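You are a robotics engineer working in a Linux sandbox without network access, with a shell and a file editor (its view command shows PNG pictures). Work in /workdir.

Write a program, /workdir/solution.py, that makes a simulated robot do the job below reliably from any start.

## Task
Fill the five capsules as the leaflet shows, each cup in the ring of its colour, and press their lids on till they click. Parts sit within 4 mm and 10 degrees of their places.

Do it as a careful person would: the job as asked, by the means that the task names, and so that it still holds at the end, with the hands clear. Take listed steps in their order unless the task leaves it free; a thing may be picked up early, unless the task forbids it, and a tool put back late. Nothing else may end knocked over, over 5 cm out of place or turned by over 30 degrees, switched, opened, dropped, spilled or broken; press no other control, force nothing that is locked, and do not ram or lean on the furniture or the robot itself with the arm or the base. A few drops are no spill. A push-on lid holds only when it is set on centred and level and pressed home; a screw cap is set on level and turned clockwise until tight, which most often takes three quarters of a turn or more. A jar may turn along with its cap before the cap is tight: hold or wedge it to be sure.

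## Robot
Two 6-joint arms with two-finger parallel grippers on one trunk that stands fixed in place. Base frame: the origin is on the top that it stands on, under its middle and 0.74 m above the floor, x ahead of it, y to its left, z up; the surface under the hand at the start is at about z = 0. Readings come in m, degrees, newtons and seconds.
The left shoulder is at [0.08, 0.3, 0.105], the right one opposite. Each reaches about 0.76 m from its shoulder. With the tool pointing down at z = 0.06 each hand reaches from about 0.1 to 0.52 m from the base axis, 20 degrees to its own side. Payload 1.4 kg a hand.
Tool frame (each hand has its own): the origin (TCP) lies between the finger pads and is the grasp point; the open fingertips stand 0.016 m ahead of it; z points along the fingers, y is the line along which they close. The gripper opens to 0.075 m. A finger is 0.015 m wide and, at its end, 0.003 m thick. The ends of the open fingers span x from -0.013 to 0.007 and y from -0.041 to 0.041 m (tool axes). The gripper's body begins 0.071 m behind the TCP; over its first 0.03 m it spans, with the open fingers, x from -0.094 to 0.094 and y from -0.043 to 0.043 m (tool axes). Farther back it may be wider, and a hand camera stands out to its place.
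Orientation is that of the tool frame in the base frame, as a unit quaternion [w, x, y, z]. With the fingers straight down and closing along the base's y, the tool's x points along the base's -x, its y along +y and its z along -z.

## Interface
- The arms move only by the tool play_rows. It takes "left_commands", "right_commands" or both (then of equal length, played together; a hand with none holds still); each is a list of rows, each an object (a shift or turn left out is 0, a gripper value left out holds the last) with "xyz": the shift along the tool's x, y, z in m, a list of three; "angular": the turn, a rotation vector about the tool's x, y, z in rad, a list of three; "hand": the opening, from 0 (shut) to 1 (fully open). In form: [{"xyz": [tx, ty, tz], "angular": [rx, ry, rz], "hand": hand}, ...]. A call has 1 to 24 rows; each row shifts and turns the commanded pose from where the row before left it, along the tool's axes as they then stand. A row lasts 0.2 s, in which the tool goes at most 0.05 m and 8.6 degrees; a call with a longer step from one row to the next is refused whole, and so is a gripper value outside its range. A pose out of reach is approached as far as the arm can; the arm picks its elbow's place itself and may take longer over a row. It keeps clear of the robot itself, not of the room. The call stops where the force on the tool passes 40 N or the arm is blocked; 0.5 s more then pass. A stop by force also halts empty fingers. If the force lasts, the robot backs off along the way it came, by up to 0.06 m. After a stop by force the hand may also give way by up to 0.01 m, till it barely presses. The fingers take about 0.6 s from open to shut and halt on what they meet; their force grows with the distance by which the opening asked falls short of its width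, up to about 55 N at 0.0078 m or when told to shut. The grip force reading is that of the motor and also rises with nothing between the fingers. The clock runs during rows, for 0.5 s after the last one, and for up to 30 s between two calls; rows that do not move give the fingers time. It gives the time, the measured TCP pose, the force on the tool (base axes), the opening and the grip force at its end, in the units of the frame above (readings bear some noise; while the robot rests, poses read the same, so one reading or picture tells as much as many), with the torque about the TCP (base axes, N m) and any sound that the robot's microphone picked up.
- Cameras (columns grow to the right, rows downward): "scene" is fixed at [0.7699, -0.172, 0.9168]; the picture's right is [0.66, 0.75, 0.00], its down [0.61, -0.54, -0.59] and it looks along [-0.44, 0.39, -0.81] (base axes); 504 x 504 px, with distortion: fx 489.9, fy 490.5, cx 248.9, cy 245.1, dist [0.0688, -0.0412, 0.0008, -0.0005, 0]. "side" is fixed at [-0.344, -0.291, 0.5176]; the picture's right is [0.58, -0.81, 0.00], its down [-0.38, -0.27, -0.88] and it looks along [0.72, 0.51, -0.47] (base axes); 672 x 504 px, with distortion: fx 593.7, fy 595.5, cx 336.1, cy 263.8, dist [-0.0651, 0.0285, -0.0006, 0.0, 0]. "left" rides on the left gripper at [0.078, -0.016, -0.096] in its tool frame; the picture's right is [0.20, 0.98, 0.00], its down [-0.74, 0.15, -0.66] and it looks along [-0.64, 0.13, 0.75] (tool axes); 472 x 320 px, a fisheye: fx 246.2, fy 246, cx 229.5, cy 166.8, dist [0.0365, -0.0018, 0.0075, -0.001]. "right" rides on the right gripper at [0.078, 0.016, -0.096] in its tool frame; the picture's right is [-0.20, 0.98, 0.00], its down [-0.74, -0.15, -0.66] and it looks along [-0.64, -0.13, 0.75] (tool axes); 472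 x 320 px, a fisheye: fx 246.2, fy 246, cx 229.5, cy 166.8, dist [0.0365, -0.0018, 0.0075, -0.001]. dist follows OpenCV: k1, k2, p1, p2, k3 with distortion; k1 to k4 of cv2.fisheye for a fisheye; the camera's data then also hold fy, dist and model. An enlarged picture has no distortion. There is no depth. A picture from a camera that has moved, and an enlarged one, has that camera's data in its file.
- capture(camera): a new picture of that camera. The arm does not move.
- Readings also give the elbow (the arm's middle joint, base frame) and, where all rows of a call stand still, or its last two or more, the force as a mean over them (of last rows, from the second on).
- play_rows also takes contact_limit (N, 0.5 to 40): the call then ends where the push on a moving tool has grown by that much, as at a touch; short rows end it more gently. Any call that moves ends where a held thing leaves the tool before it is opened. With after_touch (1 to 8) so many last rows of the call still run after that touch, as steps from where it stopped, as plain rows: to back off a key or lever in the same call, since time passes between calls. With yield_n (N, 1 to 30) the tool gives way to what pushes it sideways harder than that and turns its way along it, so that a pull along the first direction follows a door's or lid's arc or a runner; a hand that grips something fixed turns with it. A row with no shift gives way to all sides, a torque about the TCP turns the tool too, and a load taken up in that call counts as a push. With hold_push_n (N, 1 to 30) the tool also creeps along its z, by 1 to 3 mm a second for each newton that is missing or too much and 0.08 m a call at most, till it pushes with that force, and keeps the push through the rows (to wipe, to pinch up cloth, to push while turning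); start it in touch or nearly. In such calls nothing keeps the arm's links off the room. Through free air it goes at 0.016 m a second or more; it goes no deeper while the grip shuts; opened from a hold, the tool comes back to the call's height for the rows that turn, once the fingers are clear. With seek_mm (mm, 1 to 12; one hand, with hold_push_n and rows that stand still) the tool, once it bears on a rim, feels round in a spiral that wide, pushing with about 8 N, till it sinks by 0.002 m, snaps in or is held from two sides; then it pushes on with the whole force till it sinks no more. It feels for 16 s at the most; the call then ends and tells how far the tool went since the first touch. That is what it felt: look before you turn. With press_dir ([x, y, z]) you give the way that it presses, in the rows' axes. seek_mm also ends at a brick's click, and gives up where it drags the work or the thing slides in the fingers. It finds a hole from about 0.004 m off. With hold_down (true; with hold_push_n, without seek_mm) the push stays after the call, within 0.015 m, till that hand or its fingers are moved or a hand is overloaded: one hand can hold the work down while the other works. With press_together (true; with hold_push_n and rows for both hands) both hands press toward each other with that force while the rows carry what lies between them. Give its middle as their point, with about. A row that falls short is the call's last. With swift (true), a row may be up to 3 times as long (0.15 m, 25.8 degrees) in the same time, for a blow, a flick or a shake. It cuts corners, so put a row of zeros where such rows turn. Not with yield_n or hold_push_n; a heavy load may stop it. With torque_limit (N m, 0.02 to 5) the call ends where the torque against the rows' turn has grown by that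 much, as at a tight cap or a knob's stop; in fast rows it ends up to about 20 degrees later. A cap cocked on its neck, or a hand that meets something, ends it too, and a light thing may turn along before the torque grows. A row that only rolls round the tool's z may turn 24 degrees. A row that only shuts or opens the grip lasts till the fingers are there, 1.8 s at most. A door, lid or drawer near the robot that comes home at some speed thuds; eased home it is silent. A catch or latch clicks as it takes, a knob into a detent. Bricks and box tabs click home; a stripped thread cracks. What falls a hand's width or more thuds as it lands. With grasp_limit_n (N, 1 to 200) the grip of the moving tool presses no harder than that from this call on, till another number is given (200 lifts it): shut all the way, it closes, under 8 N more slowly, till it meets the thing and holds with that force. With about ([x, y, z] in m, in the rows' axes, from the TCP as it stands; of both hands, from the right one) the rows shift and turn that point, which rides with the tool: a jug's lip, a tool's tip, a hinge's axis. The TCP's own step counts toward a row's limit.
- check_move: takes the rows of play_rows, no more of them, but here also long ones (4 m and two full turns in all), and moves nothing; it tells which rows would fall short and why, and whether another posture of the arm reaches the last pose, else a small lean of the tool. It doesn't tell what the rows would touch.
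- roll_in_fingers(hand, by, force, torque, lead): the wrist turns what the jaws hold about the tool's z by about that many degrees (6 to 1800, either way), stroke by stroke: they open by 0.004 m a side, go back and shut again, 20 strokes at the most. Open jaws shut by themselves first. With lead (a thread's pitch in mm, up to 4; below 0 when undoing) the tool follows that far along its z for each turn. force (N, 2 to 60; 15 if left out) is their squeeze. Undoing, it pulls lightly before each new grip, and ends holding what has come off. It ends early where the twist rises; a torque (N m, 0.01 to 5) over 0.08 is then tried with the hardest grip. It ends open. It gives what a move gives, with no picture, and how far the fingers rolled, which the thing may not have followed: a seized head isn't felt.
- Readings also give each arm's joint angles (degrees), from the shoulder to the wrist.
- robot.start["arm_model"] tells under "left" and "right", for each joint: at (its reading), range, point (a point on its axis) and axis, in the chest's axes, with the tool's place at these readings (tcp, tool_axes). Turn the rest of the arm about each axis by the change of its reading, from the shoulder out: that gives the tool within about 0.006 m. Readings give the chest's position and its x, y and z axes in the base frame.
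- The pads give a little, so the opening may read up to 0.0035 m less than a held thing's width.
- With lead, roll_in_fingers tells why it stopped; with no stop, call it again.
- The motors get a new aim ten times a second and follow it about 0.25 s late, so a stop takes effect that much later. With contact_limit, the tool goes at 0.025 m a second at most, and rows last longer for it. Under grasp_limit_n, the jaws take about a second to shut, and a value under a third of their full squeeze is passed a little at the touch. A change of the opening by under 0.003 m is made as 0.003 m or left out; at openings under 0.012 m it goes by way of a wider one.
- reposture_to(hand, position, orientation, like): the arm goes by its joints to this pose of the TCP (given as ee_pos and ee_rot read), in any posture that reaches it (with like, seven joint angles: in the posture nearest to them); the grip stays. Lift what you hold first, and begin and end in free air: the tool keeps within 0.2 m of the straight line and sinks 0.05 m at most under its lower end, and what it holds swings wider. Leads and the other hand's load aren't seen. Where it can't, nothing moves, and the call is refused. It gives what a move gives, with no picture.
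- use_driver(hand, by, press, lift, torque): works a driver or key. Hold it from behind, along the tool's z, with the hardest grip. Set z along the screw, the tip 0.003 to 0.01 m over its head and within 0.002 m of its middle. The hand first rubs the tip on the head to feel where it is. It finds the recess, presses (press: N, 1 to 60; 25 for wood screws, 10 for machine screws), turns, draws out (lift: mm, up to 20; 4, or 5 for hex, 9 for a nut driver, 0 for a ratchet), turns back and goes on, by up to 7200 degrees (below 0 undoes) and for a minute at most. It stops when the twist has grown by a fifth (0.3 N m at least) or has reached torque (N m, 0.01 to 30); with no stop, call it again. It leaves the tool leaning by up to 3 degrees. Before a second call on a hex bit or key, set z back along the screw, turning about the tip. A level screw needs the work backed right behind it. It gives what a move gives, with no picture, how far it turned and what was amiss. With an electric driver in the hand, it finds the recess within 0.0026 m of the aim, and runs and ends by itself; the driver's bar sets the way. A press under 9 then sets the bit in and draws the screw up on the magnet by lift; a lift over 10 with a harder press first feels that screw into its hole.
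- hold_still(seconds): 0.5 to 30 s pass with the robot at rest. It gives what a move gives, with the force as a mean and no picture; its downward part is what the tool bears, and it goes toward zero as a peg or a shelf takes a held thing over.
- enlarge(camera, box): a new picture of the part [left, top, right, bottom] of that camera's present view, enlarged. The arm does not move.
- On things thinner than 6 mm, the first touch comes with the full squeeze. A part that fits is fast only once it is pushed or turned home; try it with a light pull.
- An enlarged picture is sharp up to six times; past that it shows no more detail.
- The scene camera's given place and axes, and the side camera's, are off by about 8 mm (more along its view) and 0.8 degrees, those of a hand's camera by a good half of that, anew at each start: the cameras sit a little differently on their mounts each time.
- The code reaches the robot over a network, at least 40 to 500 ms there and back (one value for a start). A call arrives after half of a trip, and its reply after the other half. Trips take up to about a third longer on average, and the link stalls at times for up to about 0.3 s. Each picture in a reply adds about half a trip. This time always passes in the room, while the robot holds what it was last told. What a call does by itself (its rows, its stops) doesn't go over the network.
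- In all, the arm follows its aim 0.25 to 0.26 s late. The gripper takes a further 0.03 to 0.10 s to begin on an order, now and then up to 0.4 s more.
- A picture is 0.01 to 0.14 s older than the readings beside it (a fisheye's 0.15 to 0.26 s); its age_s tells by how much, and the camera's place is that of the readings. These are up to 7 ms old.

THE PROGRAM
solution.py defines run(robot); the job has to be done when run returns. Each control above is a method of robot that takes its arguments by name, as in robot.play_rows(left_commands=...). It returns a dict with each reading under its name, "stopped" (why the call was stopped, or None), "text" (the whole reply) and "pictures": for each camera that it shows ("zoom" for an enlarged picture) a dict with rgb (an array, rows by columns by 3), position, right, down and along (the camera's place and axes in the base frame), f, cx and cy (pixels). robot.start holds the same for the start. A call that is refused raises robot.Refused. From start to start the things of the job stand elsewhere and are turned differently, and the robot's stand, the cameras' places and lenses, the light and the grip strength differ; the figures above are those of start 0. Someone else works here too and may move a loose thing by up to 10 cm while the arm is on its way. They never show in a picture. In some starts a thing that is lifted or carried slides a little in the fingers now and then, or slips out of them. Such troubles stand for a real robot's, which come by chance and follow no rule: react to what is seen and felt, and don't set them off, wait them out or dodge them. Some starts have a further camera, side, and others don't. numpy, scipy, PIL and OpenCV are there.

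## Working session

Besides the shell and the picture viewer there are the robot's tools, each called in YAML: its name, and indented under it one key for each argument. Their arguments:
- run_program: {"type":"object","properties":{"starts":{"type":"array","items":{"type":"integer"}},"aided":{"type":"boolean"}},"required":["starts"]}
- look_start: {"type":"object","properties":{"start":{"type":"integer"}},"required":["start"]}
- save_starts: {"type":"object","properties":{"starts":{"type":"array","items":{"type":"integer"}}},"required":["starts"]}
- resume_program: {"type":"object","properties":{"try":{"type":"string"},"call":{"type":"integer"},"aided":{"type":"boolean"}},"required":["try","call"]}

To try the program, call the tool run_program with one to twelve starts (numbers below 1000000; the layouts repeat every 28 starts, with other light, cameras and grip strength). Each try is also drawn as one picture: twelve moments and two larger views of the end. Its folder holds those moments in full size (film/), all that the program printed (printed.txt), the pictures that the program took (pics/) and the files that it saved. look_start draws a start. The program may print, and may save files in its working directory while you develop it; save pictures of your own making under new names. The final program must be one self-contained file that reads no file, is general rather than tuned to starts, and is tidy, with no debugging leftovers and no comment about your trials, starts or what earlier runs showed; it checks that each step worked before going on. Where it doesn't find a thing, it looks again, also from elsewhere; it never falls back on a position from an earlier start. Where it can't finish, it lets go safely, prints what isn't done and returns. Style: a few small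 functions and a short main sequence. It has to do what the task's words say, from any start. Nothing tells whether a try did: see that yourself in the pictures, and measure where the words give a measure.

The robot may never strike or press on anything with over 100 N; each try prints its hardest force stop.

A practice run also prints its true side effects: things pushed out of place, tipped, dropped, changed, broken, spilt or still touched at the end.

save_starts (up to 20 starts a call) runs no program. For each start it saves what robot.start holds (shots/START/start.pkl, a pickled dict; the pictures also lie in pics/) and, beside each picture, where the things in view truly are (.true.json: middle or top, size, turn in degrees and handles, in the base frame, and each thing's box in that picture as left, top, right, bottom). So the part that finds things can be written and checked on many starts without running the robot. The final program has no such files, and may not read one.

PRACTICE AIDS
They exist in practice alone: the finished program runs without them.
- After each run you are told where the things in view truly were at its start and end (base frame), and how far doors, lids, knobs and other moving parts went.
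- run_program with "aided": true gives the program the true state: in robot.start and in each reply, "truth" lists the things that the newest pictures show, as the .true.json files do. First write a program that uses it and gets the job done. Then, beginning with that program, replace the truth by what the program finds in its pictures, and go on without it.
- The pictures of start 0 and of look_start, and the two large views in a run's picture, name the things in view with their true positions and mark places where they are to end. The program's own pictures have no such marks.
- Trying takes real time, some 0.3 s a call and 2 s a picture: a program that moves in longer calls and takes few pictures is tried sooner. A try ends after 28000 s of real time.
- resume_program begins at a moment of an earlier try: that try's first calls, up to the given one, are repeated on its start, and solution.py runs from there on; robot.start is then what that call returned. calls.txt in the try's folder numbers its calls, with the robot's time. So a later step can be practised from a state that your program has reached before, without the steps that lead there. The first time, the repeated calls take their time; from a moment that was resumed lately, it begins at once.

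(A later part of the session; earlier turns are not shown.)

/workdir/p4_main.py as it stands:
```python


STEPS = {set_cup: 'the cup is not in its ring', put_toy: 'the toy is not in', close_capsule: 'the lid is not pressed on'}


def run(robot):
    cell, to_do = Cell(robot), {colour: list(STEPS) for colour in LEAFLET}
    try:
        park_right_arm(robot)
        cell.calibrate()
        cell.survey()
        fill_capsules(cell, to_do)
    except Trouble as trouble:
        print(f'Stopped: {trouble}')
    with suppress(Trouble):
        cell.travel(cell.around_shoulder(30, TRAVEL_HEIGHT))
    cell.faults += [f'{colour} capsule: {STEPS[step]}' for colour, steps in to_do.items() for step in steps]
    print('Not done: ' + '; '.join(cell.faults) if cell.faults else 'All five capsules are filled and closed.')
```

```bash
cd /workdir && ls && wc -l p1_vision.py p2_arm.py p3_job.py p4_main.py && cat p3_job.py
```

```text
ba.py
dbg.py
dev.py
duckviews.pkl
ev.py
ev2.py
ev3.py
ev4.py
ev5.py
ev6.py
ev7.py
fingfit.py
fr.py
hist.py
lib0.py
main.py
main_job.py
mk.sh
mkfinal.sh
mont.py
mounts.pkl
old
p1_vision.py
p2_arm.py
p3_job.py
p4_main.py
pics
poses.pkl
replay.py
res.py
res2.py
res3.py
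runs
seq.py
sh2.py
shapefit.py
sheet.py
shots
solution.py
start0
t10.py
t11.py
t12.py
t13.py
t20.py
t21.py
t22.py
t23.py
t24.py
t25.py
t30.py
t31.py
t32.py
t33.py
t34.py
t35.py
t36.py
t37.py
t38.py
t4.py
t40.py
t5.py
t6.py
t7.py
t8.py
t9.py
tx.py
v
vis0.py
  488 p1_vision.py
  243 p2_arm.py
  542 p3_job.py
   18 p4_main.py
 1291 total


# ---------------------------------------------------------------- finding the parts

CLOSE_BOX, WIDE_BOX, FINGER_BOX = [101, 0, 361, 260], [76, 0, 396, 320], [131, 50, 331, 250]
SIDE_BOXES = [[11, 0, 271, 260], [191, 0, 451, 260]]
TRAVEL_HEIGHT = 0.13
STEP_UNITS = np.repeat([MM, np.radians(1)], 3)


def standing_doubt(shift, yaw):
    return doubt_of((shift, shift, 0.01), (0.01, 0.01, yaw))


class Cell:
    """The arm, its camera and what is known of the parts."""

    def __init__(self, robot):
        self.robot, self.arm = robot, Arm(robot)
        self.rings = {colour: Thing(f'{colour} ring', colour, SHAPES['ring'], PLATE) for colour in LEAFLET}
        self.cups = {colour: Thing(f'{colour} cup', colour, SHAPES['cup']) for colour in LEAFLET}
        self.toys = {colour: Thing(toy, TOY_COLOURS[toy], SHAPES[toy]) for colour, toy in LEAFLET.items()}
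        self.lids = [Thing('lid', 'white', SHAPES['lid']) for _ in LEAFLET]
        self.things = [*self.rings.values(), *self.cups.values(), *self.lids, *self.toys.values()]
        self.doubt = block_diag(*[FIXED] * len(self.things), doubt_of((1, 1, 15), (5, 5, 1)))   # the camera comes last
        self.lid_of, self.spots, self.faults, self.looked_from = {}, [], [], self.arm.pose
        self.held = self.hold = self.origin = self.white = self.mount = None

    def shot(self, box):
        return self.robot.enlarge(camera='left', box=box)['pictures']['zoom']

    def around_shoulder(self, azimuth, height):
        centre = self.arm.points[0] * (1, 1, 0)
        return pose_of(centre + about_z(azimuth) @ (0.3, 0, height), hand_axes(azimuth, 0))

    def calibrate(self):
        """Find the camera's colour cast, and its place on the hand by the outline of the fingers."""
        for azimuth in (30, 45, 15):
            self.arm.go(self.around_shoulder(azimuth, 0.12))
            shot = self.shot(FINGER_BOX)
            self.white = white_of(shot['rgb'])
            view = View(shot, self.white)
            view.pose = np.linalg.inv(self.arm.read_pose()) @ view.pose
            tips = Thing('fingertips', 'dark', Shape(finger_shape(self.arm.opening).parts[::3], 0, 0), pose=np.eye(4))
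            fit(view, [tips], block_diag(FIXED, doubt_of(8, 0.5)), [], (60, 60, 40, 40, 20, 20, 10, 10, 6, 4, 3, 3))
            self.mount = view.pose
            if tips.match > 0.75:
                return
        raise Trouble("the fingers can't be made out in the hand camera")

    def view(self, box):
        """A new picture, with the camera where it is expected."""
        view = View(self.shot(box), self.white)
        view.pose = self.arm.pose @ self.mount
        view.hand = self.fingers_in(view)
        if self.held:
            self.held.pose = self.tool_of(view) @ self.hold
            view.hand = np.minimum(view.hand, distance_map(view, self.held, 0, 5))
        return view

    def tool_of(self, view):
        return view.pose @ np.linalg.inv(self.mount)

    def fingers_in(self, view):
        return distance_map(view, Thing('fingers', 'dark', finger_shape(self.arm.opening), pose=self.tool_of(view)), 0, 4)

    def standing(self):
        """The things whose place is known, but for the held one and the toys that are in their cups."""
        return [thing for thing in self.things
                if thing.pose is not None and thing is not self.held and not (thing.settled and thing.shape.drop)]

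    def seen_in(self, view):
        return [thing for thing in self.standing() if in_view(view, thing)]

    def holder_yaw(self):
        left, right = self.rings['green'].pose, self.rings['blue'].pose
        return 0 if left is None or right is None else bearing(right[:3, 3] - left[:3, 3])

    def slots(self, *things):
        """The rows that things have in the covariance; None stands for the camera."""
        return np.concatenate([6 * [*self.things, None].index(thing) + np.arange(6) for thing in things])

    def loosen(self, doubt, *things):
        self.doubt[np.ix_(self.slots(*things), self.slots(*things))] += doubt

    def note(self, thing, doubt, support=None):
        """A thing has a new place: it shares the errors of its support, and has some of its own."""
        for side in (self.doubt, self.doubt.T):
            side[self.slots(thing)] = side[self.slots(support)] if support else 0
        self.loosen(doubt, thing)

    def loosen_holder(self):
        """The holder may have slid, with all that is in it."""
        group = [thing for thing in self.standing() if thing.settled]
        offsets = [thing.position - group[0].position for thing in group]
        ways = np.vstack([[(1, 0, -y), (0, 1, x), (0, 0, 0), (0, 0, 0), (0, 0, 0), (0, 0, 1)] for x, y, _ in offsets])
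        ways = ways * (1.5 * MM, 1.5 * MM, np.radians(0.7))
        self.loosen(ways @ ways.T, *group)

    def look(self, box=CLOSE_BOX, refit_held=True):
        """Take a picture and bring the hand's pose and those of the parts in view up to date."""
        view = self.view(box)
        moved = difference(self.arm.pose, self.looked_from)
        stray = 0.15 + 0.25 * np.sqrt(size(*moved[:3]) / MM + 3 * np.degrees(size(*moved[3:])))
        self.loosen(doubt_of(stray * np.array([1, 1, 0.6]), stray / 4), None)
        for thing in self.seen_in(view):
            self.loosen(FIXED if thing.shape is SHAPES['ring'] and thing.settled else standing_doubt(0.1, 2), thing)
        registered = self.register(view, (2 + 3 * stray) * MM) or self.register(view, 0.04, True)
        if self.search_doubtful(view):
            registered |= self.register(view, 2 * MM)
        if registered:
            self.arm.learn(self.tool_of(view))
        self.looked_from = self.arm.pose
        if self.held:
            self.held.pose = self.tool_of(view) @ self.hold
            if not self.grips(self.held):
                raise Trouble(f'the {self.held.name} has slipped out')
            if refit_held:
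                self.follow_held(view)
        return view

    def register(self, view, reach, astray=False):
        """Fit the camera and the known things to a picture together, and keep that if it fits well."""
        things, seen = self.standing(), self.seen_in(view)
        if len(seen) < 1 + astray:
            return False
        block = np.ix_(*[self.slots(*things, None)] * 2)
        before, doubt = [(item, item.pose) for item in [view] + things], self.doubt[block]
        doubt[-6:, -6:] += astray * doubt_of(15, 2)
        shift = -best_shift(view, seen, Scenery(view, seen), reach)
        doubt = fit(view, things, doubt, seen, (16, 12, 8, 6, 4, 3, 3), shift)
        agreeing = [thing for thing in seen if thing.match > 0.4 and thing.shown > 0.2]
        if len(agreeing) > astray and sum(t.shown for t in agreeing) > 0.45 * sum(t.shown for t in seen):
            self.doubt[block] = (doubt + doubt.T) / 2
            return True
        for item, pose in before:
            item.pose = pose
        return False

    def search_doubtful(self, view):
        """Search the picture for the things that are missing or don't fit it well; tells whether any was found."""
        doubtful = {thing: (thing.pose, thing.cover) for thing in self.seen_in(view)
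                    if not thing.settled and thing.shown > 0.6 and thing.match < 0.45}
        for thing in doubtful:
            thing.pose = None
        found, board = False, board_in(view)
        for thing in self.things:
            if thing.pose is None and not thing.settled:
                search(view, thing, self.seen_in(view), board, self.holder_yaw())
                if thing.pose is not None:
                    self.note(thing, standing_doubt(10, 20))
                    found = True
                elif thing in doubtful and doubtful[thing][1] > 0.6:
                    thing.pose, thing.match = doubtful[thing][0], 0
                    self.loosen(standing_doubt(2, 10), thing)
            if thing.pose is not None and thing.floor == BOARD and self.under_holder(thing.position):
                thing.pose = None
        return found

    def under_holder(self, position):
        return any(size(*(ring.position - position)[:2]) < 0.05 for ring in self.rings.values() if ring.pose is not None)

    def follow_held(self, view):
        """Refit the held thing, which may have slid down or swivelled; a picture tells little of its distance."""
        thing, tool, view.hand = self.held, self.tool_of(view), self.fingers_in(view)
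        behind = [other for other in self.seen_in(view) if distance_to(view, other) > distance_to(view, thing)]
        lever = np.eye(6)
        lever[:3, 3:] = np.cross(thing.pose[:3, :3] @ thing.shape.grip * MM + (0, 0, 2 * MM), np.eye(3)).T
        for shift, angle, needed in (((0.1, 0.5, 1), (0.7, 0.3), 0.45), ((1, 1, 5), (15, 1), 0.6)):
            doubt = doubt_of(shift, (thing.shape.roll, *angle), about_z(yaw_of(tool)))
            fit(view, [thing], block_diag(lever @ doubt @ lever.T, FIXED), behind, (14, 10, 6, 4, 3, 3))
            if thing.match > needed:
                self.hold = np.linalg.inv(tool) @ thing.pose
                return
            thing.pose = tool @ self.hold

    def find_board(self):
        """Points along the middle of the board, from a sweep of wide pictures."""
        ground = np.stack(np.meshgrid(np.arange(-0.1, 0.8, 0.005), np.arange(-0.45, 0.9, 0.005), [BOARD]), -1)[:, :, 0]
        wood = np.zeros(ground.shape[:2], bool)
        for azimuth in (10, -30, -70):
            self.arm.go(self.around_shoulder(azimuth, 0.16))
            view = self.view(WIDE_BOX)
            wood |= (sample(view.masks['wood'], view.project(ground)) > 0.5) & (view.local(ground)[..., 2] > 0.05)
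        count, labels, stats, _ = cv2.connectedComponentsWithStats(np.uint8(wood))
        if count < 2:
            raise Trouble("the board isn't in sight")
        points = ground[labels == 1 + stats[1:, cv2.CC_STAT_AREA].argmax()]
        middle = points.mean(0)
        axis = np.linalg.svd(points - middle, full_matrices=False)[2][0]
        first, last = np.percentile((points - middle) @ axis, [8, 92])
        spots = [middle + axis * along for along in np.linspace(first, last, int((last - first) / 0.11) + 2)]
        self.spots = sorted(spots, key=self.arm.azimuth)

    def look_at(self, spot, outward=0, boxes=(WIDE_BOX,)):
        shoulder, heading = self.arm.points[0] * (1, 1, 0), self.arm.azimuth(spot)
        radius = np.clip(np.linalg.norm((spot - shoulder)[:2]) + outward, 0.22, 0.51)
        position = shoulder + about_z(heading) @ (radius, 0, TRAVEL_HEIGHT)
        self.arm.go(self.arm.within_reach(pose_of(position, hand_axes(heading, 5))))
        for box in boxes:
            self.look(box)

    def measure_backlash(self):
        """Come to one pose from both sides and see how the hand's true place differs."""
        arm = self.arm
        joints, loose = arm.joints(), [0, 3, 4, 5]
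        for side in (1, -1):
            arm.follow([joints + np.radians(side * offset) for offset in (1, 2, 2, 1, 0.4, 0)])
            self.look()
        scale = np.array([1, 1, 1, 0.3, 0.3, 0.3])
        jacobian, gap = arm.forward(joints)[1] * scale[:, None], (arm.errors[-2] - arm.errors[-1]) * scale
        arm.backlash[loose] = np.clip(np.linalg.lstsq(jacobian[:, loose], gap)[0], 0, np.radians(0.8))

    def survey(self):
        """Find the holder, which sets the frame for all else, then the loose parts."""
        self.find_board()
        self.look_at(self.spots[len(self.spots) // 2], -0.02)
        for ring in self.rings.values():
            self.locate(ring)
        middle = np.mean([ring.position for ring in self.rings.values()], axis=0)
        for outward in (-0.03, 0):
            self.look_at(middle, outward, [CLOSE_BOX])
        self.measure_backlash()
        for ring in self.rings.values():
            ring.settled = True
        self.find_board()
        nearest = int(np.argmin([size(*spot - middle) for spot in self.spots]))
        for spot in self.spots[nearest::-1] + self.spots[nearest:]:
            self.look_at(spot, -0.015)

    def locate(self, thing):
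        """Look along the board, beginning near by, and then beside it, till the thing's place is known."""
        for outward, boxes in ((-0.015, [WIDE_BOX]), (-0.06, SIDE_BOXES), (0.04, SIDE_BOXES)):
            here = self.arm.pose[:3, 3]
            for spot in sorted(self.spots, key=lambda spot: np.linalg.norm(spot - here)):
                if thing.pose is not None:
                    return
                self.look_at(spot, outward, boxes)
        if thing.pose is None:
            raise Trouble(f"the {thing.name} can't be found")

    def inspect(self, thing, goal):
        """Look at a cup or lid that was let go; returns the step from its goal to it, in mm and degrees."""
        view = self.look()
        thing.pose = goal
        best_fit(view, thing, [goal], doubt_of((2, 2, 1), (6, 6, 1)), self.seen_in(view), 0.2)
        if thing.match < 0.4:
            self.lose(thing)
        return difference(thing.place, goal) / STEP_UNITS

    def inspect_toy(self, toy, cup, goal):
        """The same for a toy, which has to show in the mouth of its cup."""
        azimuth = self.arm.azimuth(cup.position)
        above = pose_of(cup.position + about_z(azimuth) @ [0.035, 0, 0.09], hand_axes(azimuth, 0))
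        self.arm.go(self.arm.within_reach(above))
        view = self.look()
        mouth = cv2.fillConvexPoly(np.zeros_like(view.hand), np.int32(silhouettes(view, cup)[-1][2]), 1)
        if (mouth * view.masks[toy.colour] * (view.hand > 1)).sum() < 0.03 * mouth.sum():
            self.lose(toy)
        top, known = replace(toy, shape=toy.shape.top(), pose=toy.place), self.seen_in(view)
        position = top.position + best_shift(view, [top], Scenery(view, known), 0.009)
        best_fit(view, top, turned_poses(top, position, yaw_of(goal)), doubt_of((3, 3, 0.3), (0.3, 0.3, 15)), known, 0.3)
        return difference(top.pose, goal) / STEP_UNITS if top.match > 0.3 else np.full(6, np.inf)

    def lose(self, thing):
        thing.pose, thing.floor, thing.settled = None, BOARD, False

    # ------------------------------------------------------------ handling

    def clearance(self, tool, opening, apart_from):
        """The least gap between the fingers or the camera at this pose and the things that stand around."""
        side = opening / MM / 2
        fingers = [(x, y * (side + thick), 16 - up) for y in (-1, 1)
                   for up, back, thick in ((0, -5, 3), (12, -15, 5), (24, -25, 7)) for x in (7, back / 2, back)]
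        points = placed(tool, np.array(fingers + [(94, y, -80) for y in (-40, -16, 10)]) * MM)
        gaps = [np.maximum(np.linalg.norm((points - thing.position)[:, :2], axis=1) - thing.shape.radius * MM,
                           points[:, 2] - thing.position[2] - thing.shape.height * MM).min()
                for thing in self.standing() if thing is not apart_from]
        return min(gaps + [1])

    def plan_grasp(self, thing, goal):
        """The tool's pose in the thing's frame: within reach at both ends, clear of neighbours, facing outward."""
        shape, options = thing.shape, []
        for heading in shape.headings:
            for tilt in range(12 if shape.radius > 20 else 20, 44, 3):
                axes = hand_axes(heading, tilt)
                grasp = pose_of((shape.grip - axes @ (0.8, 0, 16)) * MM, axes)
                off = abs(wrapped(yaw_of(thing.place) + heading - self.arm.azimuth(thing.position)))
                gap = self.clearance(thing.place @ grasp, open_width(thing), thing)
                options += [(off / 8 + tilt + 4 * max(0, 7 - gap / MM), grasp)] if gap > -2 * MM else []
        for _, grasp in sorted(options, key=lambda option: option[0]):
            ends = [thing.place @ grasp] + ([goal @ grasp] if shape.symmetry else [])
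            if all(self.arm.reaches(raised(end, up)) for end in ends for up in (0.025, 0)):
                return grasp
        raise Trouble(f"the {thing.name} can't be reached")

    def travel(self, target, height=TRAVEL_HEIGHT):
        """Up, across and to above a pose."""
        self.arm.anchor()
        here = self.arm.pose
        stops = [here] if np.linalg.norm(difference(target, here)[:2]) > 0.02 and here[2, 3] < height - 0.015 else []
        self.arm.go(*[self.arm.within_reach(raised(pose, height - pose[2, 3])) for pose in stops + [target]])

    def steer(self, target, tolerance, looks=3, refit_held=True):
        """Go to a pose given as a function of what is seen, looking and correcting till the hand is there."""
        for _ in range(looks):
            aim = target()
            self.arm.settle(aim, tolerance)
            self.look(refit_held=refit_held)
            if distance(target(), aim) > 12 * MM:
                raise Trouble('a part has moved')
            if distance(target(), self.arm.pose) < 1.3 * tolerance:
                break

    def pick(self, thing, goal):
        if self.held is thing:
            return
        self.locate(thing)
        self.arm.grip(open_width(thing))
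        self.travel(thing.place @ self.plan_grasp(thing, goal()))
        view = self.look()
        if thing.shape.symmetry and thing.shown > 0.6:
            poses = turned_poses(thing, thing.position, self.holder_yaw())
            best_fit(view, thing, poses, standing_doubt(3, 20), self.seen_in(view), 0.5)
            self.loosen(standing_doubt(0.3, 5), thing)
        grasp = self.plan_grasp(thing, goal())
        if np.linalg.norm(weighed(thing.place, difference(thing.place @ grasp, self.arm.pose))[[0, 1, 5]]) > 20 * MM:
            self.travel(thing.place @ grasp)
            self.look()
        above = (thing.shape.height - thing.shape.grip[2] + 8) * MM
        self.steer(lambda: raised(thing.place @ grasp, above), 2 * MM)
        if thing.shown > 0.6 and thing.match < 0.25:
            raise Trouble(f"the {thing.name} can't be made out")
        self.steer(lambda: thing.place @ grasp, (0.7 if thing.shape.drop else 1.2) * MM, 4)
        self.arm.grip(0, thing.shape.force)
        if not self.grips(thing):
            raise Trouble(f"the fingers didn't get hold of the {thing.name}")
        self.take(thing)

    def take(self, thing):
        """The fingers have shut on a thing, which squares and centres it; see how they hold it before it is lifted."""
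        heading = yaw_of(self.arm.pose)
        turned = wrapped(heading - yaw_of(thing.place), 360 / len(thing.shape.headings))
        thing.pose = expected = pose_of(thing.position, about_z(yaw_of(thing.place) + turned))
        self.loosen(doubt_of((0.5, 1.5, 0.01), (0.01, 0.01, 1), about_z(heading)), thing)
        self.look()
        if thing.pose is None or distance(thing.pose, expected) > 4 * MM:
            thing.pose = expected
        self.held, self.hold, self.origin = thing, np.linalg.inv(self.arm.pose) @ thing.pose, thing.pose

    def grips(self, thing):
        return -8 < self.arm.opening / MM - thing.shape.width < 3

    def carry(self, goal, above, tolerance):
        """Bring the held thing to stand over its goal; returns the function that gives the tool's pose there."""
        def tool(height):
            pose = goal()
            if not self.held.shape.symmetry:
                heading = self.arm.azimuth(pose[:3, 3]) + 180 - yaw_of(np.linalg.inv(self.hold))
                pose = pose_of(pose[:3, 3], about_z(heading))
            return raised(pose, height) @ np.linalg.inv(self.hold)
        self.travel(tool(0))
        self.look()
        self.steer(lambda: tool(above), tolerance, 4)
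        return tool

    def release(self, gap, pose, support):
        self.arm.grip(self.arm.opening + gap, 1)
        self.rest_on(self.held, pose, support)
        self.held = None
        self.loosen_holder()

    def rest_on(self, thing, pose, support):
        thing.floor, thing.pose = pose[2, 3], pose
        self.note(thing, standing_doubt(0.4, 5), support)

    def rise(self, height, pace=0.012):
        self.arm.go(self.arm.within_reach(raised(self.arm.pose, height)), pace=pace)

    def recover(self):
        """After a trouble: see whether the fingers still hold something, and get clear of the parts."""
        if self.held and not self.grips(self.held):
            self.lose(self.held)
            self.held = None
        if not self.held:
            self.arm.grip(min(self.arm.opening + 0.008, FULL_OPENING))
        self.travel(self.arm.pose)
        self.look()

    def put_back(self):
        """Set the held thing down where it was taken."""
        pose = self.origin @ np.linalg.inv(self.hold)
        self.travel(pose)
        self.steer(lambda: raised(pose, 0.015), 2 * MM)
        self.arm.go(raised(pose, 0.001), pace=0.004, free=False)
        self.arm.ease_grip()
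        self.release(0.009, self.origin, None)
        self.rise(0.035)

    def clear_off(self):
        """End with empty fingers, high over the parts."""
        for _ in range(3):
            with suppress(Trouble):
                self.recover()
                if self.held:
                    self.put_back()
                return


def open_width(thing):
    return (thing.shape.width + 11) * MM


def size(*parts):
    return float(np.linalg.norm(parts))


# ---------------------------------------------------------------- the leaflet's steps

def set_cup(cell, colour):
    cup, ring, arm = cell.cups[colour], cell.rings[colour], cell.arm

    def goal():
        return pose_of(ring.position)
    cell.pick(cup, goal)
    tool = cell.carry(goal, 0.012, 1 * MM)
    arm.go(tool(0.003), pace=0.004, free=False)
    arm.press(tool(0), ring.position, [0, 1, 1, 1])
    arm.anchor()
    arm.ease_grip()
    cell.release(0.009, goal(), ring)
    cell.rise(0.035)
    x, y, z, roll, pitch, _ = cell.inspect(cup, goal())
    if size(x, y) > 3 or z > 3 or size(roll, pitch) > 7:
        raise Trouble(f"the {cup.name} isn't down in its ring")
    cell.rest_on(cup, goal(), ring)
    cup.settled = True


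def put_toy(cell, colour):
    toy, cup, arm = cell.toys[colour], cell.cups[colour], cell.arm

    def goal():
        yaw = yaw_of(toy.place)
        yaw += wrapped(cell.holder_yaw() - yaw, toy.shape.symmetry) if toy.shape.symmetry else 0
        return pose_of(cup.position + (0, 0, CUP_FLOOR), about_z(yaw))
    cell.pick(toy, goal)
    tool = cell.carry(goal, 0.03, 1 * MM)
    hover = max(toy.shape.drop + 2, 4) * MM
    arm.go(tool(hover), pace=0.004, free=False)
    cell.look(refit_held=False)
    if distance(tool(hover), arm.pose) > 1.1 * MM:
        cell.steer(lambda: tool(hover), 0.8 * MM, 2, refit_held=False)
    place = goal()
    arm.trim(tool(toy.shape.drop * MM), free=False)
    arm.ease_grip()
    cell.release(0.0032, place, cup)
    toy.settled = True
    cell.rise(0.009, 0.004)
    cell.rise(0.025)
    x, y, _, _, _, turned = cell.inspect_toy(toy, cup, place)
    if size(x, y) > 4 or abs(turned) > 10 and toy.shape.symmetry:
        cell.faults.append(f"the {toy.name} is in its cup, but doesn't sit in the middle or is turned")


def set_lid(cell, lid, cup):
    """The lid is let go just above its seat, since pushing it sideways there would shake the toy."""
    def goal():
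        return pose_of(cup.position + (0, 0, LID_SEAT))
    cell.pick(lid, goal)
    tool = cell.carry(goal, 0.010, 1.5 * MM)
    cell.arm.ease_grip()
    cell.steer(lambda: tool(0.0075), 0.6 * MM, 4)
    cell.arm.trim(tool(0.0025), free=False)
    cell.release(0.009, goal(), cup)
    cell.rise(0.035)
    check_lid(cell, lid, cup)


def check_lid(cell, lid, cup):
    seat, lid.settled = pose_of(cup.position + (0, 0, LID_SEAT)), False
    x, y, _, roll, pitch, _ = cell.inspect(lid, seat)
    if size(x, y) > 2.5 or size(roll, pitch) > 6:
        raise Trouble(f"the lid doesn't sit level on the {cup.name}")
    cell.rest_on(lid, seat, cup)
    lid.settled = True


def press_lid(cell, lid, cup):
    arm, top = cell.arm, lid.position + (0, 0, lid.shape.height * MM)
    axes = arm.within_reach(pose_of(top + (0, 0, 0.025), hand_axes(arm.azimuth(top), 3)))[:3, :3]

    def on_top(height):
        return pose_of(top + (0, 0, height) - axes @ (0.003, 0, 0.016), axes)
    arm.grip(0)
    cell.steer(lambda: on_top(0.008), 1.2 * MM)
    arm.go(on_top(0.002), pace=0.004, free=False)
    for force in (8, 14, 18, 21, 25, 29, 34):
        arm.press(on_top(0), top, np.linspace(0 if force == 8 else force - 3, force, 3).tolist() + [force] * 2)
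        if arm.clicked and force > 15:
            break
    arm.press(on_top(0), top, np.linspace(force, 0, 6))
    arm.anchor()
    cell.rise(0.03)
    if not arm.clicked:
        check_lid(cell, lid, cup)
        raise Trouble(f"the lid didn't click on the {cup.name}")
    arm.clicked = False


def close_capsule(cell, colour):
    cup = cell.cups[colour]
    if colour not in cell.lid_of:
        spare = [lid for lid in cell.lids if lid not in cell.lid_of.values()]
        cell.lid_of[colour] = max(spare, key=lambda lid: 0 if lid.pose is None else size(*lid.position - cup.position))
    lid = cell.lid_of[colour]
    if not lid.settled:
        set_lid(cell, lid, cup)
    press_lid(cell, lid, cup)


def attempt(cell, step, colour):
    """Try a step up to three times; tells whether it worked."""
    for retry in (False, True, True):
        try:
            if retry:
                cell.recover()
            step(cell, colour)
            return True
        except Trouble as trouble:
            print(f'{step.__name__}, {colour}: {trouble}')
    cell.clear_off()
    return False


def fill_capsules(cell, to_do):
    """Work through the steps, from the farthest ring to the nearest; to_do keeps each capsule's open steps."""
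    colours = sorted(to_do, key=lambda colour: -size(*cell.rings[colour].position - cell.arm.points[0]))
    for step in STEPS:
        for colour in 2 * colours:
            if to_do[colour][:1] == [step] and attempt(cell, step, colour):
                to_do[colour].pop(0)
```

```bash
cd /workdir && cat p2_arm.py p4_main.py
```

```text
# ---------------------------------------------------------------- the arm

def hand_axes(heading, tilt):
    """Fingers down, leaning by tilt towards the heading; the camera is on the side away from it."""
    return about_z(heading) @ turn([0, -np.radians(tilt), 0]) @ np.diag([-1., 1, -1])


def reposture(robot, hand, pose, reading):
    orientation = np.roll(Rotation.from_matrix(pose[:3, :3]).as_quat(), 1)
    return robot.reposture_to(hand=hand, position=pose[:3, 3].tolist(), orientation=orientation.tolist(),
                              like=reading[f'{hand}_joint angles'])


def park_right_arm(robot):
    """If the idle arm is turned in towards the work, draw it back and then turn it straight ahead."""
    shoulder = np.array(robot.start['arm_model']['right']['point'][0]) * (1, 1, 0)
    azimuth = bearing(robot.start['right_ee_pos'] - shoulder)
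    for heading in (azimuth, 0) if azimuth > 5 else ():
        with suppress(robot.Refused):
            pose = pose_of(shoulder + about_z(heading) @ (0.225, 0, 0.135), hand_axes(heading, 0))
            reposture(robot, 'right', pose, robot.start)


def likeness(poses, others):
    a, b = (np.array([np.r_[p[:3, 3] / 0.35, p[:3, :3].ravel() / 2.5] for p in group]) for group in (poses, others))
    return np.exp(-((a[:, None] - b) ** 2).sum(2))


class Arm:
    """The left arm, moved in the frame of the fitted parts; it learns how far its readings are off that frame."""
    JOINTS = [0, 1, 3, 4, 5, 6]
    STICTION = np.radians([0.47, 1.35, 1.1, 1.1, 1.05, 0.8])    # by which each joint trails its command
    SCATTER = np.radians([0.15, 0.15, 0.22, 0.15, 0.13, 0.13])  # with which it comes to rest
    STIFFNESS = np.array([80, 80, 80, 10, 10, 10])            # N m per rad
    SLACK = np.radians([5, 5, 39, 5, 5, 8])                   # kept from the joints' ends and a stretched elbow

    def __init__(self, robot):
        model, chest = robot.start['arm_model']['left'], np.array(robot.start['chest position'])
        self.robot, self.reading = robot, robot.start
        self.rest = np.radians(model['at'])[self.JOINTS]
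        self.limits = np.radians(model['range'])[self.JOINTS].T
        self.points = np.array(model['point'])[self.JOINTS] + chest
        self.axes = np.array([axis / np.linalg.norm(axis) for axis in np.array(model['axis'])[self.JOINTS]])
        self.rest_pose = pose_of(model['tcp'] + chest, turn(turn_of(np.array(model['tool_axes']).T)))
        self.command = self.goal = self.read_pose()
        self.lag, self.sag = self.STICTION.copy(), np.zeros(6)
        self.backlash, self.slop = np.zeros(6), np.zeros(6)   # the gears' play, and where in it each joint stands
        self.seen_at, self.errors, self.weights = [], [], None
        self.clicked = False

    def read_pose(self):
        w, x, y, z = self.reading['left_ee_rot']
        return pose_of(self.reading['left_ee_pos'], Rotation.from_quat([x, y, z, w]).as_matrix())

    def motors(self):
        return self.inverse(self.read_pose(), np.radians(self.reading['left_joint angles'])[self.JOINTS])[0]

    def joints(self):
        return self.motors() + self.slop

    def with_slop(self, read_pose):
        return nudged(read_pose, self.forward(self.motors())[1] @ self.slop)

    @property
    def pose(self):
        return nudged(self.with_slop(self.read_pose()), self.error_at(self.goal))

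    @property
    def opening(self):
        return self.reading['left_opening']

    def learn(self, true_pose):
        self.goal = true_pose
        self.seen_at.append(true_pose)
        self.errors.append(difference(true_pose, self.with_slop(self.read_pose())))
        kernel = 1 + likeness(self.seen_at, self.seen_at)
        self.weights = np.linalg.solve(kernel + 0.02 * np.eye(len(kernel)), self.errors)

    def error_at(self, pose):
        """A smooth fit to all errors seen so far, which passes through the last one."""
        if not self.errors:
            return np.zeros(6)
        alike = likeness([pose, self.seen_at[-1]], self.seen_at)
        there, last = (1 + alike) @ self.weights
        return there + (self.errors[-1] - last) * alike[0, -1] ** 6

    def as_read(self, pose):
        return nudged(pose, -self.error_at(pose))

    def forward(self, joints):
        """The tool's pose and its Jacobian."""
        chain, axes, points = np.eye(4), [], []
        for axis, point, angle in zip(self.axes, self.points, joints - self.rest):
            axes.append(chain[:3, :3] @ axis)
            points.append(placed(chain, point))
            chain = chain @ nudged(np.eye(4), np.r_[0, 0, 0, axis * angle], point)
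        pose = chain @ self.rest_pose
        return pose, np.c_[np.cross(axes, pose[:3, 3] - points), axes].T

    def inverse(self, pose, joints):
        """The joints that come nearest to a pose, and by how much they miss it."""
        scale = np.array([1, 1, 1, 0.2, 0.2, 0.2])
        for _ in range(30):
            reached, jacobian = self.forward(joints)
            miss, jacobian = difference(pose, reached) * scale, jacobian * scale[:, None]
            if np.linalg.norm(miss) < 1e-5:
                break
            step = np.linalg.solve(jacobian.T @ jacobian + 1e-5 * np.eye(6), jacobian.T @ miss)
            joints = np.clip(joints + step * min(1, 0.4 / np.abs(step).max()), *self.limits)
        return joints, np.linalg.norm(miss)

    def reaches(self, pose):
        joints, miss = self.inverse(self.as_read(pose), self.rest)
        slack = np.minimum(joints - self.limits[0], self.limits[1] - joints)
        return miss < MM and np.all(slack > self.SLACK)

    def azimuth(self, position):
        return bearing(position - self.points[0])

    def within_reach(self, pose):
        """The pose, leant outward as far as the arm needs to get there."""
        axis = about_z(self.azimuth(pose[:3, 3])) @ [0, -1, 0]
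        for lean in range(0, 40, 3):
            leant = nudged(pose, np.r_[0, 0, 0, axis * np.radians(lean)])
            if self.reaches(leant):
                return leant
        raise Trouble('that is out of reach')

    def play(self, commands):
        """Take the commanded pose through these poses, then let the arm come to rest."""
        rows = []
        for command in commands:
            step = difference(command, self.command)
            count = steps_for(step, 0.045, 8)
            for _ in range(count):
                shift, angular = step.reshape(2, 3) @ self.command[:3, :3] / count
                rows.append({'xyz': shift.tolist(), 'angular': angular.tolist()})
                self.command = nudged(self.command, step / count)
        for first in range(0, len(rows), 24):
            self.send(rows[first:first + 24])

    def send(self, rows, **options):
        try:
            self.reading = self.robot.play_rows(left_commands=rows, **options)
        except self.robot.Refused as refusal:
            self.halt(str(refusal))
        self.clicked |= 'snap' in self.reading['text'] or 'click' in self.reading['text']
        if self.reading['stopped'] or 'out of reach' in self.reading['text']:
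            self.halt(self.reading['stopped'] or "the arm can't get there")

    def halt(self, reason):
        self.command = self.read_pose()
        self.anchor()
        raise Trouble(reason)

    def anchor(self):
        """Make the place where the arm stands its commanded one; rows alone let the command drift."""
        here = self.forward(self.motors() + self.sag)[0]
        with suppress(self.robot.Refused):
            self.reading = reposture(self.robot, 'left', here, self.reading)
            self.command = here

    def follow(self, path, free=True):
        """Go through these joint angles, commanding each joint ahead by as much as it trails, then slacken."""
        start, way, commands = self.joints(), np.zeros(6), []
        for joints, after in zip([start] + path, path):
            way = np.where(np.abs(after - joints) > np.radians(0.02), np.sign(after - joints), way)
            commands += [] if commands else [joints + 0.7 * way * self.lag]
            commands.append(after + way * (self.lag + self.backlash / 2))
        commands += [commands[-1], commands[-1], path[-1]]
        self.play([self.forward(np.clip(joints + self.sag, *self.limits))[0] for joints in commands])
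        linked = start if len(path) == 1 else path[-1] - way * np.minimum(np.abs(path[-1] - path[-3:][0]), 0.02)
        self.slop = np.clip(linked - self.motors(), -self.backlash / 2, self.backlash / 2)
        if free:
            short = np.clip(path[-1] + way * self.backlash / 2 - self.motors(), -0.015, 0.015) * np.abs(way)
            self.sag += 0.15 * short
            self.lag = np.clip(self.lag + 0.1 * short * way, self.STICTION / 2, self.STICTION * 2)

    def go(self, *goals, pace=0.03, free=True):
        """Move along straight lines; free is false if the hand may meet something."""
        path, here = [self.joints()], self.with_slop(self.read_pose())
        for goal in goals:
            step = difference(self.as_read(goal), here)
            count = steps_for(step, pace, 6)
            for share in [*np.arange(1, count) / count, *([1 - 0.3 / count] if goal is goals[-1] else []), 1]:
                path.append(self.inverse(nudged(here, step * share), path[-1])[0])
            here = nudged(here, step)
        self.goal = goals[-1]
        self.follow(path[1:], free)

    def trim(self, goal, free=True):
        """A small move; joints that would add more scatter than they mend are left where they stick."""
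        joints, miss = self.joints(), weighed(goal, difference(goal, self.pose))
        jacobian, options = weighed(goal, self.forward(joints)[1]), []
        for used in itertools.product((0, 1), repeat=6):
            step = np.linalg.lstsq(jacobian * used, miss, rcond=1e-6)[0]
            scatter = np.sum((jacobian * self.SCATTER * used) ** 2)
            options.append((np.sum((jacobian @ step - miss) ** 2) + scatter, step))
        self.goal = goal
        step = min(options, key=lambda option: option[0])[1]
        count = steps_for(miss * (1, 1, 1, 0, 0, 0), 0.003, 1)
        if step.any():
            self.follow([joints + step * (k + 1) / count for k in range(count)], free)

    def settle(self, goal, tolerance):
        """Go to a pose near by, and trim till the readings say that the arm is there."""
        if distance(goal, self.pose) > 5 * MM:
            self.go(goal, pace=0.01)
        for _ in range(4):
            if distance(goal, self.pose) > tolerance:
                self.trim(goal)

    def press(self, pose, point, forces):
        """Stand at a pose and bear straight down on a point, with one of these forces after the other."""
        joints = self.inverse(self.as_read(pose), self.joints())[0]
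        torque = self.forward(joints)[1].T @ np.r_[0, 0, -1, np.cross(point - pose[:3, 3], [0, 0, -1])]
        lead = self.sag + np.sign(torque) * self.lag * (0, 1, 1, 0, 0, 0)
        self.goal = pose
        self.play([self.forward(joints + lead + torque * force / self.STIFFNESS)[0] for force in forces])

    def grip(self, opening, force=20):
        self.send([{'hand': float(min(opening / FULL_OPENING, 1))}, {}], grasp_limit_n=force)

    def ease_grip(self):
        """A tight grip would kick the held thing as it opens."""
        for force in (6, 3, 1):
            self.grip(0, force)


def steps_for(step, shift, degrees):
    return max(1, int(np.ceil(max(np.linalg.norm(step[:3]) / shift, np.degrees(np.linalg.norm(step[3:])) / degrees))))


def weighed(tool, step):
    """A step of the tool as a shift at the fingertips, its height and its turn counting less."""
    shift = step[:3] + np.cross(step[3:], 0.02 * tool[:3, 2], axis=0)
    return np.diag([1, 1, 0.6, 0.03, 0.03, 0.02]) @ np.concatenate([shift, step[3:]])


def distance(tool, other):
    return np.linalg.norm(weighed(tool, difference(tool, other)))


STEPS = {set_cup: 'the cup is not in its ring', put_toy: 'the toy is not in', close_capsule: 'the lid is not pressed on'}


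def run(robot):
    cell, to_do = Cell(robot), {colour: list(STEPS) for colour in LEAFLET}
    try:
        park_right_arm(robot)
        cell.calibrate()
        cell.survey()
        fill_capsules(cell, to_do)
    except Trouble as trouble:
        print(f'Stopped: {trouble}')
    with suppress(Trouble):
        cell.travel(cell.around_shoulder(30, TRAVEL_HEIGHT))
    cell.faults += [f'{colour} capsule: {STEPS[step]}' for colour, steps in to_do.items() for step in steps]
    print('Not done: ' + '; '.join(cell.faults) if cell.faults else 'All five capsules are filled and closed.')
```

```bash
cd /workdir && sed -n 1,200p p1_vision.py; ls runs | tail -20
```

```text
"""Fill the five capsules as the leaflet shows: cups into rings, toys into cups, lids pressed on.

The left arm does the job. Its readings are some degrees off, so every move is guided by its hand
camera: outline models of the parts are fitted to each picture, which tells both where the parts
are and where the fingers truly are. Shapes are given in mm, all else in m and degrees.
"""
import itertools
from contextlib import suppress
from dataclasses import dataclass, replace

import cv2
import numpy as np
from scipy.linalg import block_diag
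from scipy.spatial.transform import Rotation

LEAFLET = {'pink': 'die', 'blue': 'car', 'green': 'duck', 'yellow': 'ball', 'red': 'star'}
MM = 0.001
BOARD, PLATE = 0.006, 0.0288          # heights of the board's top and of the holder's plate
CUP_FLOOR, LID_SEAT = 0.0024, 0.0243   # above a cup's foot
FULL_OPENING = 0.075


class Trouble(Exception):
    """A step didn't work out."""


# ---------------------------------------------------------------- geometry

def turn(vector):
    return cv2.Rodrigues(np.asarray(vector, float))[0]


def turn_of(matrix):
    return Rotation.from_matrix(matrix[:3, :3]).as_rotvec()


def about_z(degrees):
    return turn([0, 0, np.radians(degrees)])


def pose_of(position, axes=np.eye(3)):
    pose = np.eye(4)
    pose[:3, :3], pose[:3, 3] = axes, position
    return pose


def nudged(pose, step, pivot=None):
    """The pose shifted by step[:3] and turned by step[3:] about the pivot, in the outer axes."""
    pivot = pose[:3, 3] if pivot is None else pivot
    rotation = turn(step[3:])
    return pose_of(pivot + step[:3] + rotation @ (pose[:3, 3] - pivot), rotation @ pose[:3, :3])


def difference(to, origin):
    """The step that nudges one pose into another."""
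    return np.r_[to[:3, 3] - origin[:3, 3], turn_of(to[:3, :3] @ origin[:3, :3].T)]


def raised(pose, height):
    return nudged(pose, np.array([0, 0, height, 0, 0, 0]))


def placed(pose, points):
    return points @ pose[:3, :3].T + pose[:3, 3]


def yaw_of(pose):
    return np.degrees(np.arctan2(pose[1, 0], pose[0, 0]))


def tilt_of(pose):
    return np.degrees(np.arccos(np.clip(pose[2, 2], -1, 1)))


def bearing(vector):
    return np.degrees(np.arctan2(vector[1], vector[0]))


def wrapped(degrees, period=360):
    return (degrees + period / 2) % period - period / 2


def doubt_of(shift, angle, axes=np.eye(3)):
    """The covariance of a pose that may be off by so many mm along these axes and degrees about them."""
    root = block_diag(axes * shift * MM, axes * np.radians(angle))
    return root @ root.T


# ---------------------------------------------------------------- shapes of the parts

def lathe(profile, at=(0, 0, 0), squash=1, count=40):
    angle = np.linspace(0, 2 * np.pi, count, endpoint=False)
    return np.vstack([np.c_[r * np.cos(angle), squash * r * np.sin(angle), np.full(count, z)]
                      for r, z in profile]) + at


def sphere(radius, at):
    return lathe([(radius * np.sin(a), radius * np.cos(a)) for a in np.linspace(0, np.pi, 14)], at, count=28)


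def block(size, at, rounding=1.0):
    corners = np.array([(x, y, z) for x in (-1, 1) for y in (-1, 1) for z in (-1, 1)])
    facets = np.maximum(corners[1:], 0) / np.linalg.norm(np.maximum(corners[1:], 0), axis=1)[:, None]
    return (corners[:, None] * (np.array(size) / 2 + rounding * (facets - 1))).reshape(-1, 3) + at


def star_point(degrees):
    corners = [(x, y, z) for x, y in ((0, 0), (3.9, 5.4), (0, 13.1), (-3.9, 5.4)) for z in (0, 14.3)]
    return np.array(corners) @ about_z(degrees).T


@dataclass
class Shape:
    parts: list                 # (kind of edge, corners of a convex piece)
    radius: float
    height: float
    symmetry: float = 0         # the turn after which it looks the same; 0 if round
    width: float = 0            # between the fingers
    grip: tuple = (0, 0, 0)     # where the middle between the fingertips goes
    headings: tuple = tuple(range(0, 360, 15))
    drop: float = 0             # over a cup's floor where the fingers fit no deeper; below 0 it is set down
    lowest: float = -1          # the outline below this height is too faint to use
    force: float = 15           # of the grip
    roll: float = 0.3           # by which it may roll between the fingers
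    face: float = -1            # inside a cup, only what is above this height keeps its own colour

    def top(self):
        parts = [(edge, corners[corners[:, 2] > self.face]) for edge, corners in self.parts]
        return replace(self, parts=[part for part in parts if len(part[1])])


SHAPES = {
    'ring': Shape([('rim', lathe([(28.36, 0), (28.36, 12.2)])), ('hole', lathe([(24.52, 0)])),
                   ('hole', lathe([(24.52, 11)]))], 28.4, 12.2),
    'cup': Shape([('rim', lathe([(14, 0), (19, 2), (22.5, 6), (23.65, 13), (23.9, 24.3)])),
                  ('lip', lathe([(21.5, 24.3), (21.5, 27.7), (20.5, 29)])), ('mouth', lathe([(18.72, 29)]))],
                 24, 29, width=48, grip=(0, 0, 17), lowest=10.5),
    'lid': Shape([('shell', lathe([(24.1, 0.5), (24.04, 12.2), (23.4, 15), (22.1, 17.4), (20.2, 19.6), (17.6, 21.4),
                                   (14.5, 23), (10.9, 24.3), (7.2, 25.2), (3.5, 25.8), (0, 26.05)]))],
                 24, 26, width=48, grip=(0, 0, 5)),
    'ball': Shape([('rim', sphere(11.88, (0, 0, 11.7)))], 12, 23.6, width=24, grip=(0, 0, 8.5), drop=18),
    'die': Shape([('rim', block((18.2, 18.2, 18.3), (0, 0, 9.15), 2.1))],
                 11, 18.3, 90, 18, (0, 0, 13.5), (0, 90, 180, 270), -1, face=15.5),
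    'car': Shape([('rim', block((24.4, 12, 6.5), (0, 0, 7.15))), ('rim', block((13.4, 11.3, 8.3), (-2.1, 0, 12.15)))],
                 12, 16.3, 360, 13, (-1.5, 0, 12.3), (0, 180), -1, force=4, face=14.5),
    'duck': Shape([('rim', lathe([(8.6, 0), (11.9, 9), (6.8, 12.6)], (-0.6, 0, 0), 0.765, 24)),
                   ('head', sphere(5.8, (4.8, 0, 17.2))), ('beak', block((5, 4.9, 1.8), (11.5, 0, 16.5), 0.5))],
                  11, 23, 360, 18, (-0.6, 0, 6.3), (0, 180), 12, roll=5),
    'star': Shape([('rim', star_point(72 * k)) for k in range(5)],
                  12, 14.3, 72, 25, (0, 0, 9), tuple(range(0, 360, 36)), 17.5, face=14),
}
TOY_COLOURS = {'ball': 'orange', 'die': 'white', 'car': 'red', 'duck': 'yellow', 'star': 'purple'}
HUES = {'red': (-4.5, 13, .45), 'orange': (14, 28, .72), 'yellow': (38, 57, .5), 'green': (62, 150, .25),
        'blue': (218, 256, .3), 'purple': (258, 305, .3), 'pink': (-42, -4.5, .25), 'wood': (18, 38, .22),
        'beak': (10, 32, .64)}
HOLLOW = ('hole', 'mouth')
CUT_BY = {'rim': ('rim', 'lip', 'head', 'beak'), 'head': ('rim', 'beak'), 'beak': ('head',), 'hole': ('hole',)}


def finger_shape(opening):
    """Both fingers in the tool frame; a level is (distance from the tip, back edge, thickness)."""
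    levels = [(0, -5.4, 2.5), (24, -25, 6.8), (55, -50, 26), (70, -60, 34)]
    corners = [[(x, opening / MM / 2 + 0.24 + y, 16 - up) for x in (7, back) for y in (0, thick)]
               for up, back, thick in levels]
    return Shape([('rim', np.array(a + b) * (1, side, 1)) for side in (-1, 1) for a, b in zip(corners, corners[1:])],
                 0, 0)


@dataclass(eq=False)
class Thing:
    name: str
    colour: str
    shape: Shape
    floor: float = BOARD
    pose: np.ndarray = None     # of the middle of its foot; None while its place isn't known
    settled: bool = False       # part of the holder, or seen to be in its place there
    match: float = 0            # share of its outline that the last picture confirmed
    cover: float = 0            # share of its outline along which its colour was seen
    shown: float = 0            # share of its outline that wasn't hidden in it

    @property
    def place(self):
        if self.pose is None:
            raise Trouble(f"the {self.name} isn't where it was")
        return self.pose

    @property
    def position(self):
        return self.place[:3, 3]


# ---------------------------------------------------------------- pictures

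def sample(image, pixels):
    pixels = pixels.astype(np.float32)
    return cv2.remap(image, pixels[..., 0], pixels[..., 1], cv2.INTER_LINEAR, borderMode=cv2.BORDER_CONSTANT)


class View:
    """An enlarged picture of the hand camera, with a mask for each colour and the camera's pose."""
030_start3
030_start6
031_start6
032_start6
033_start6
034_start25
034_start26
034_start27
034_start31
034_start33
034_start35
035_start25
036_start25
037_start25
038_start32
038_start37
038_start39
038_start42
038_start49
038_start50
```

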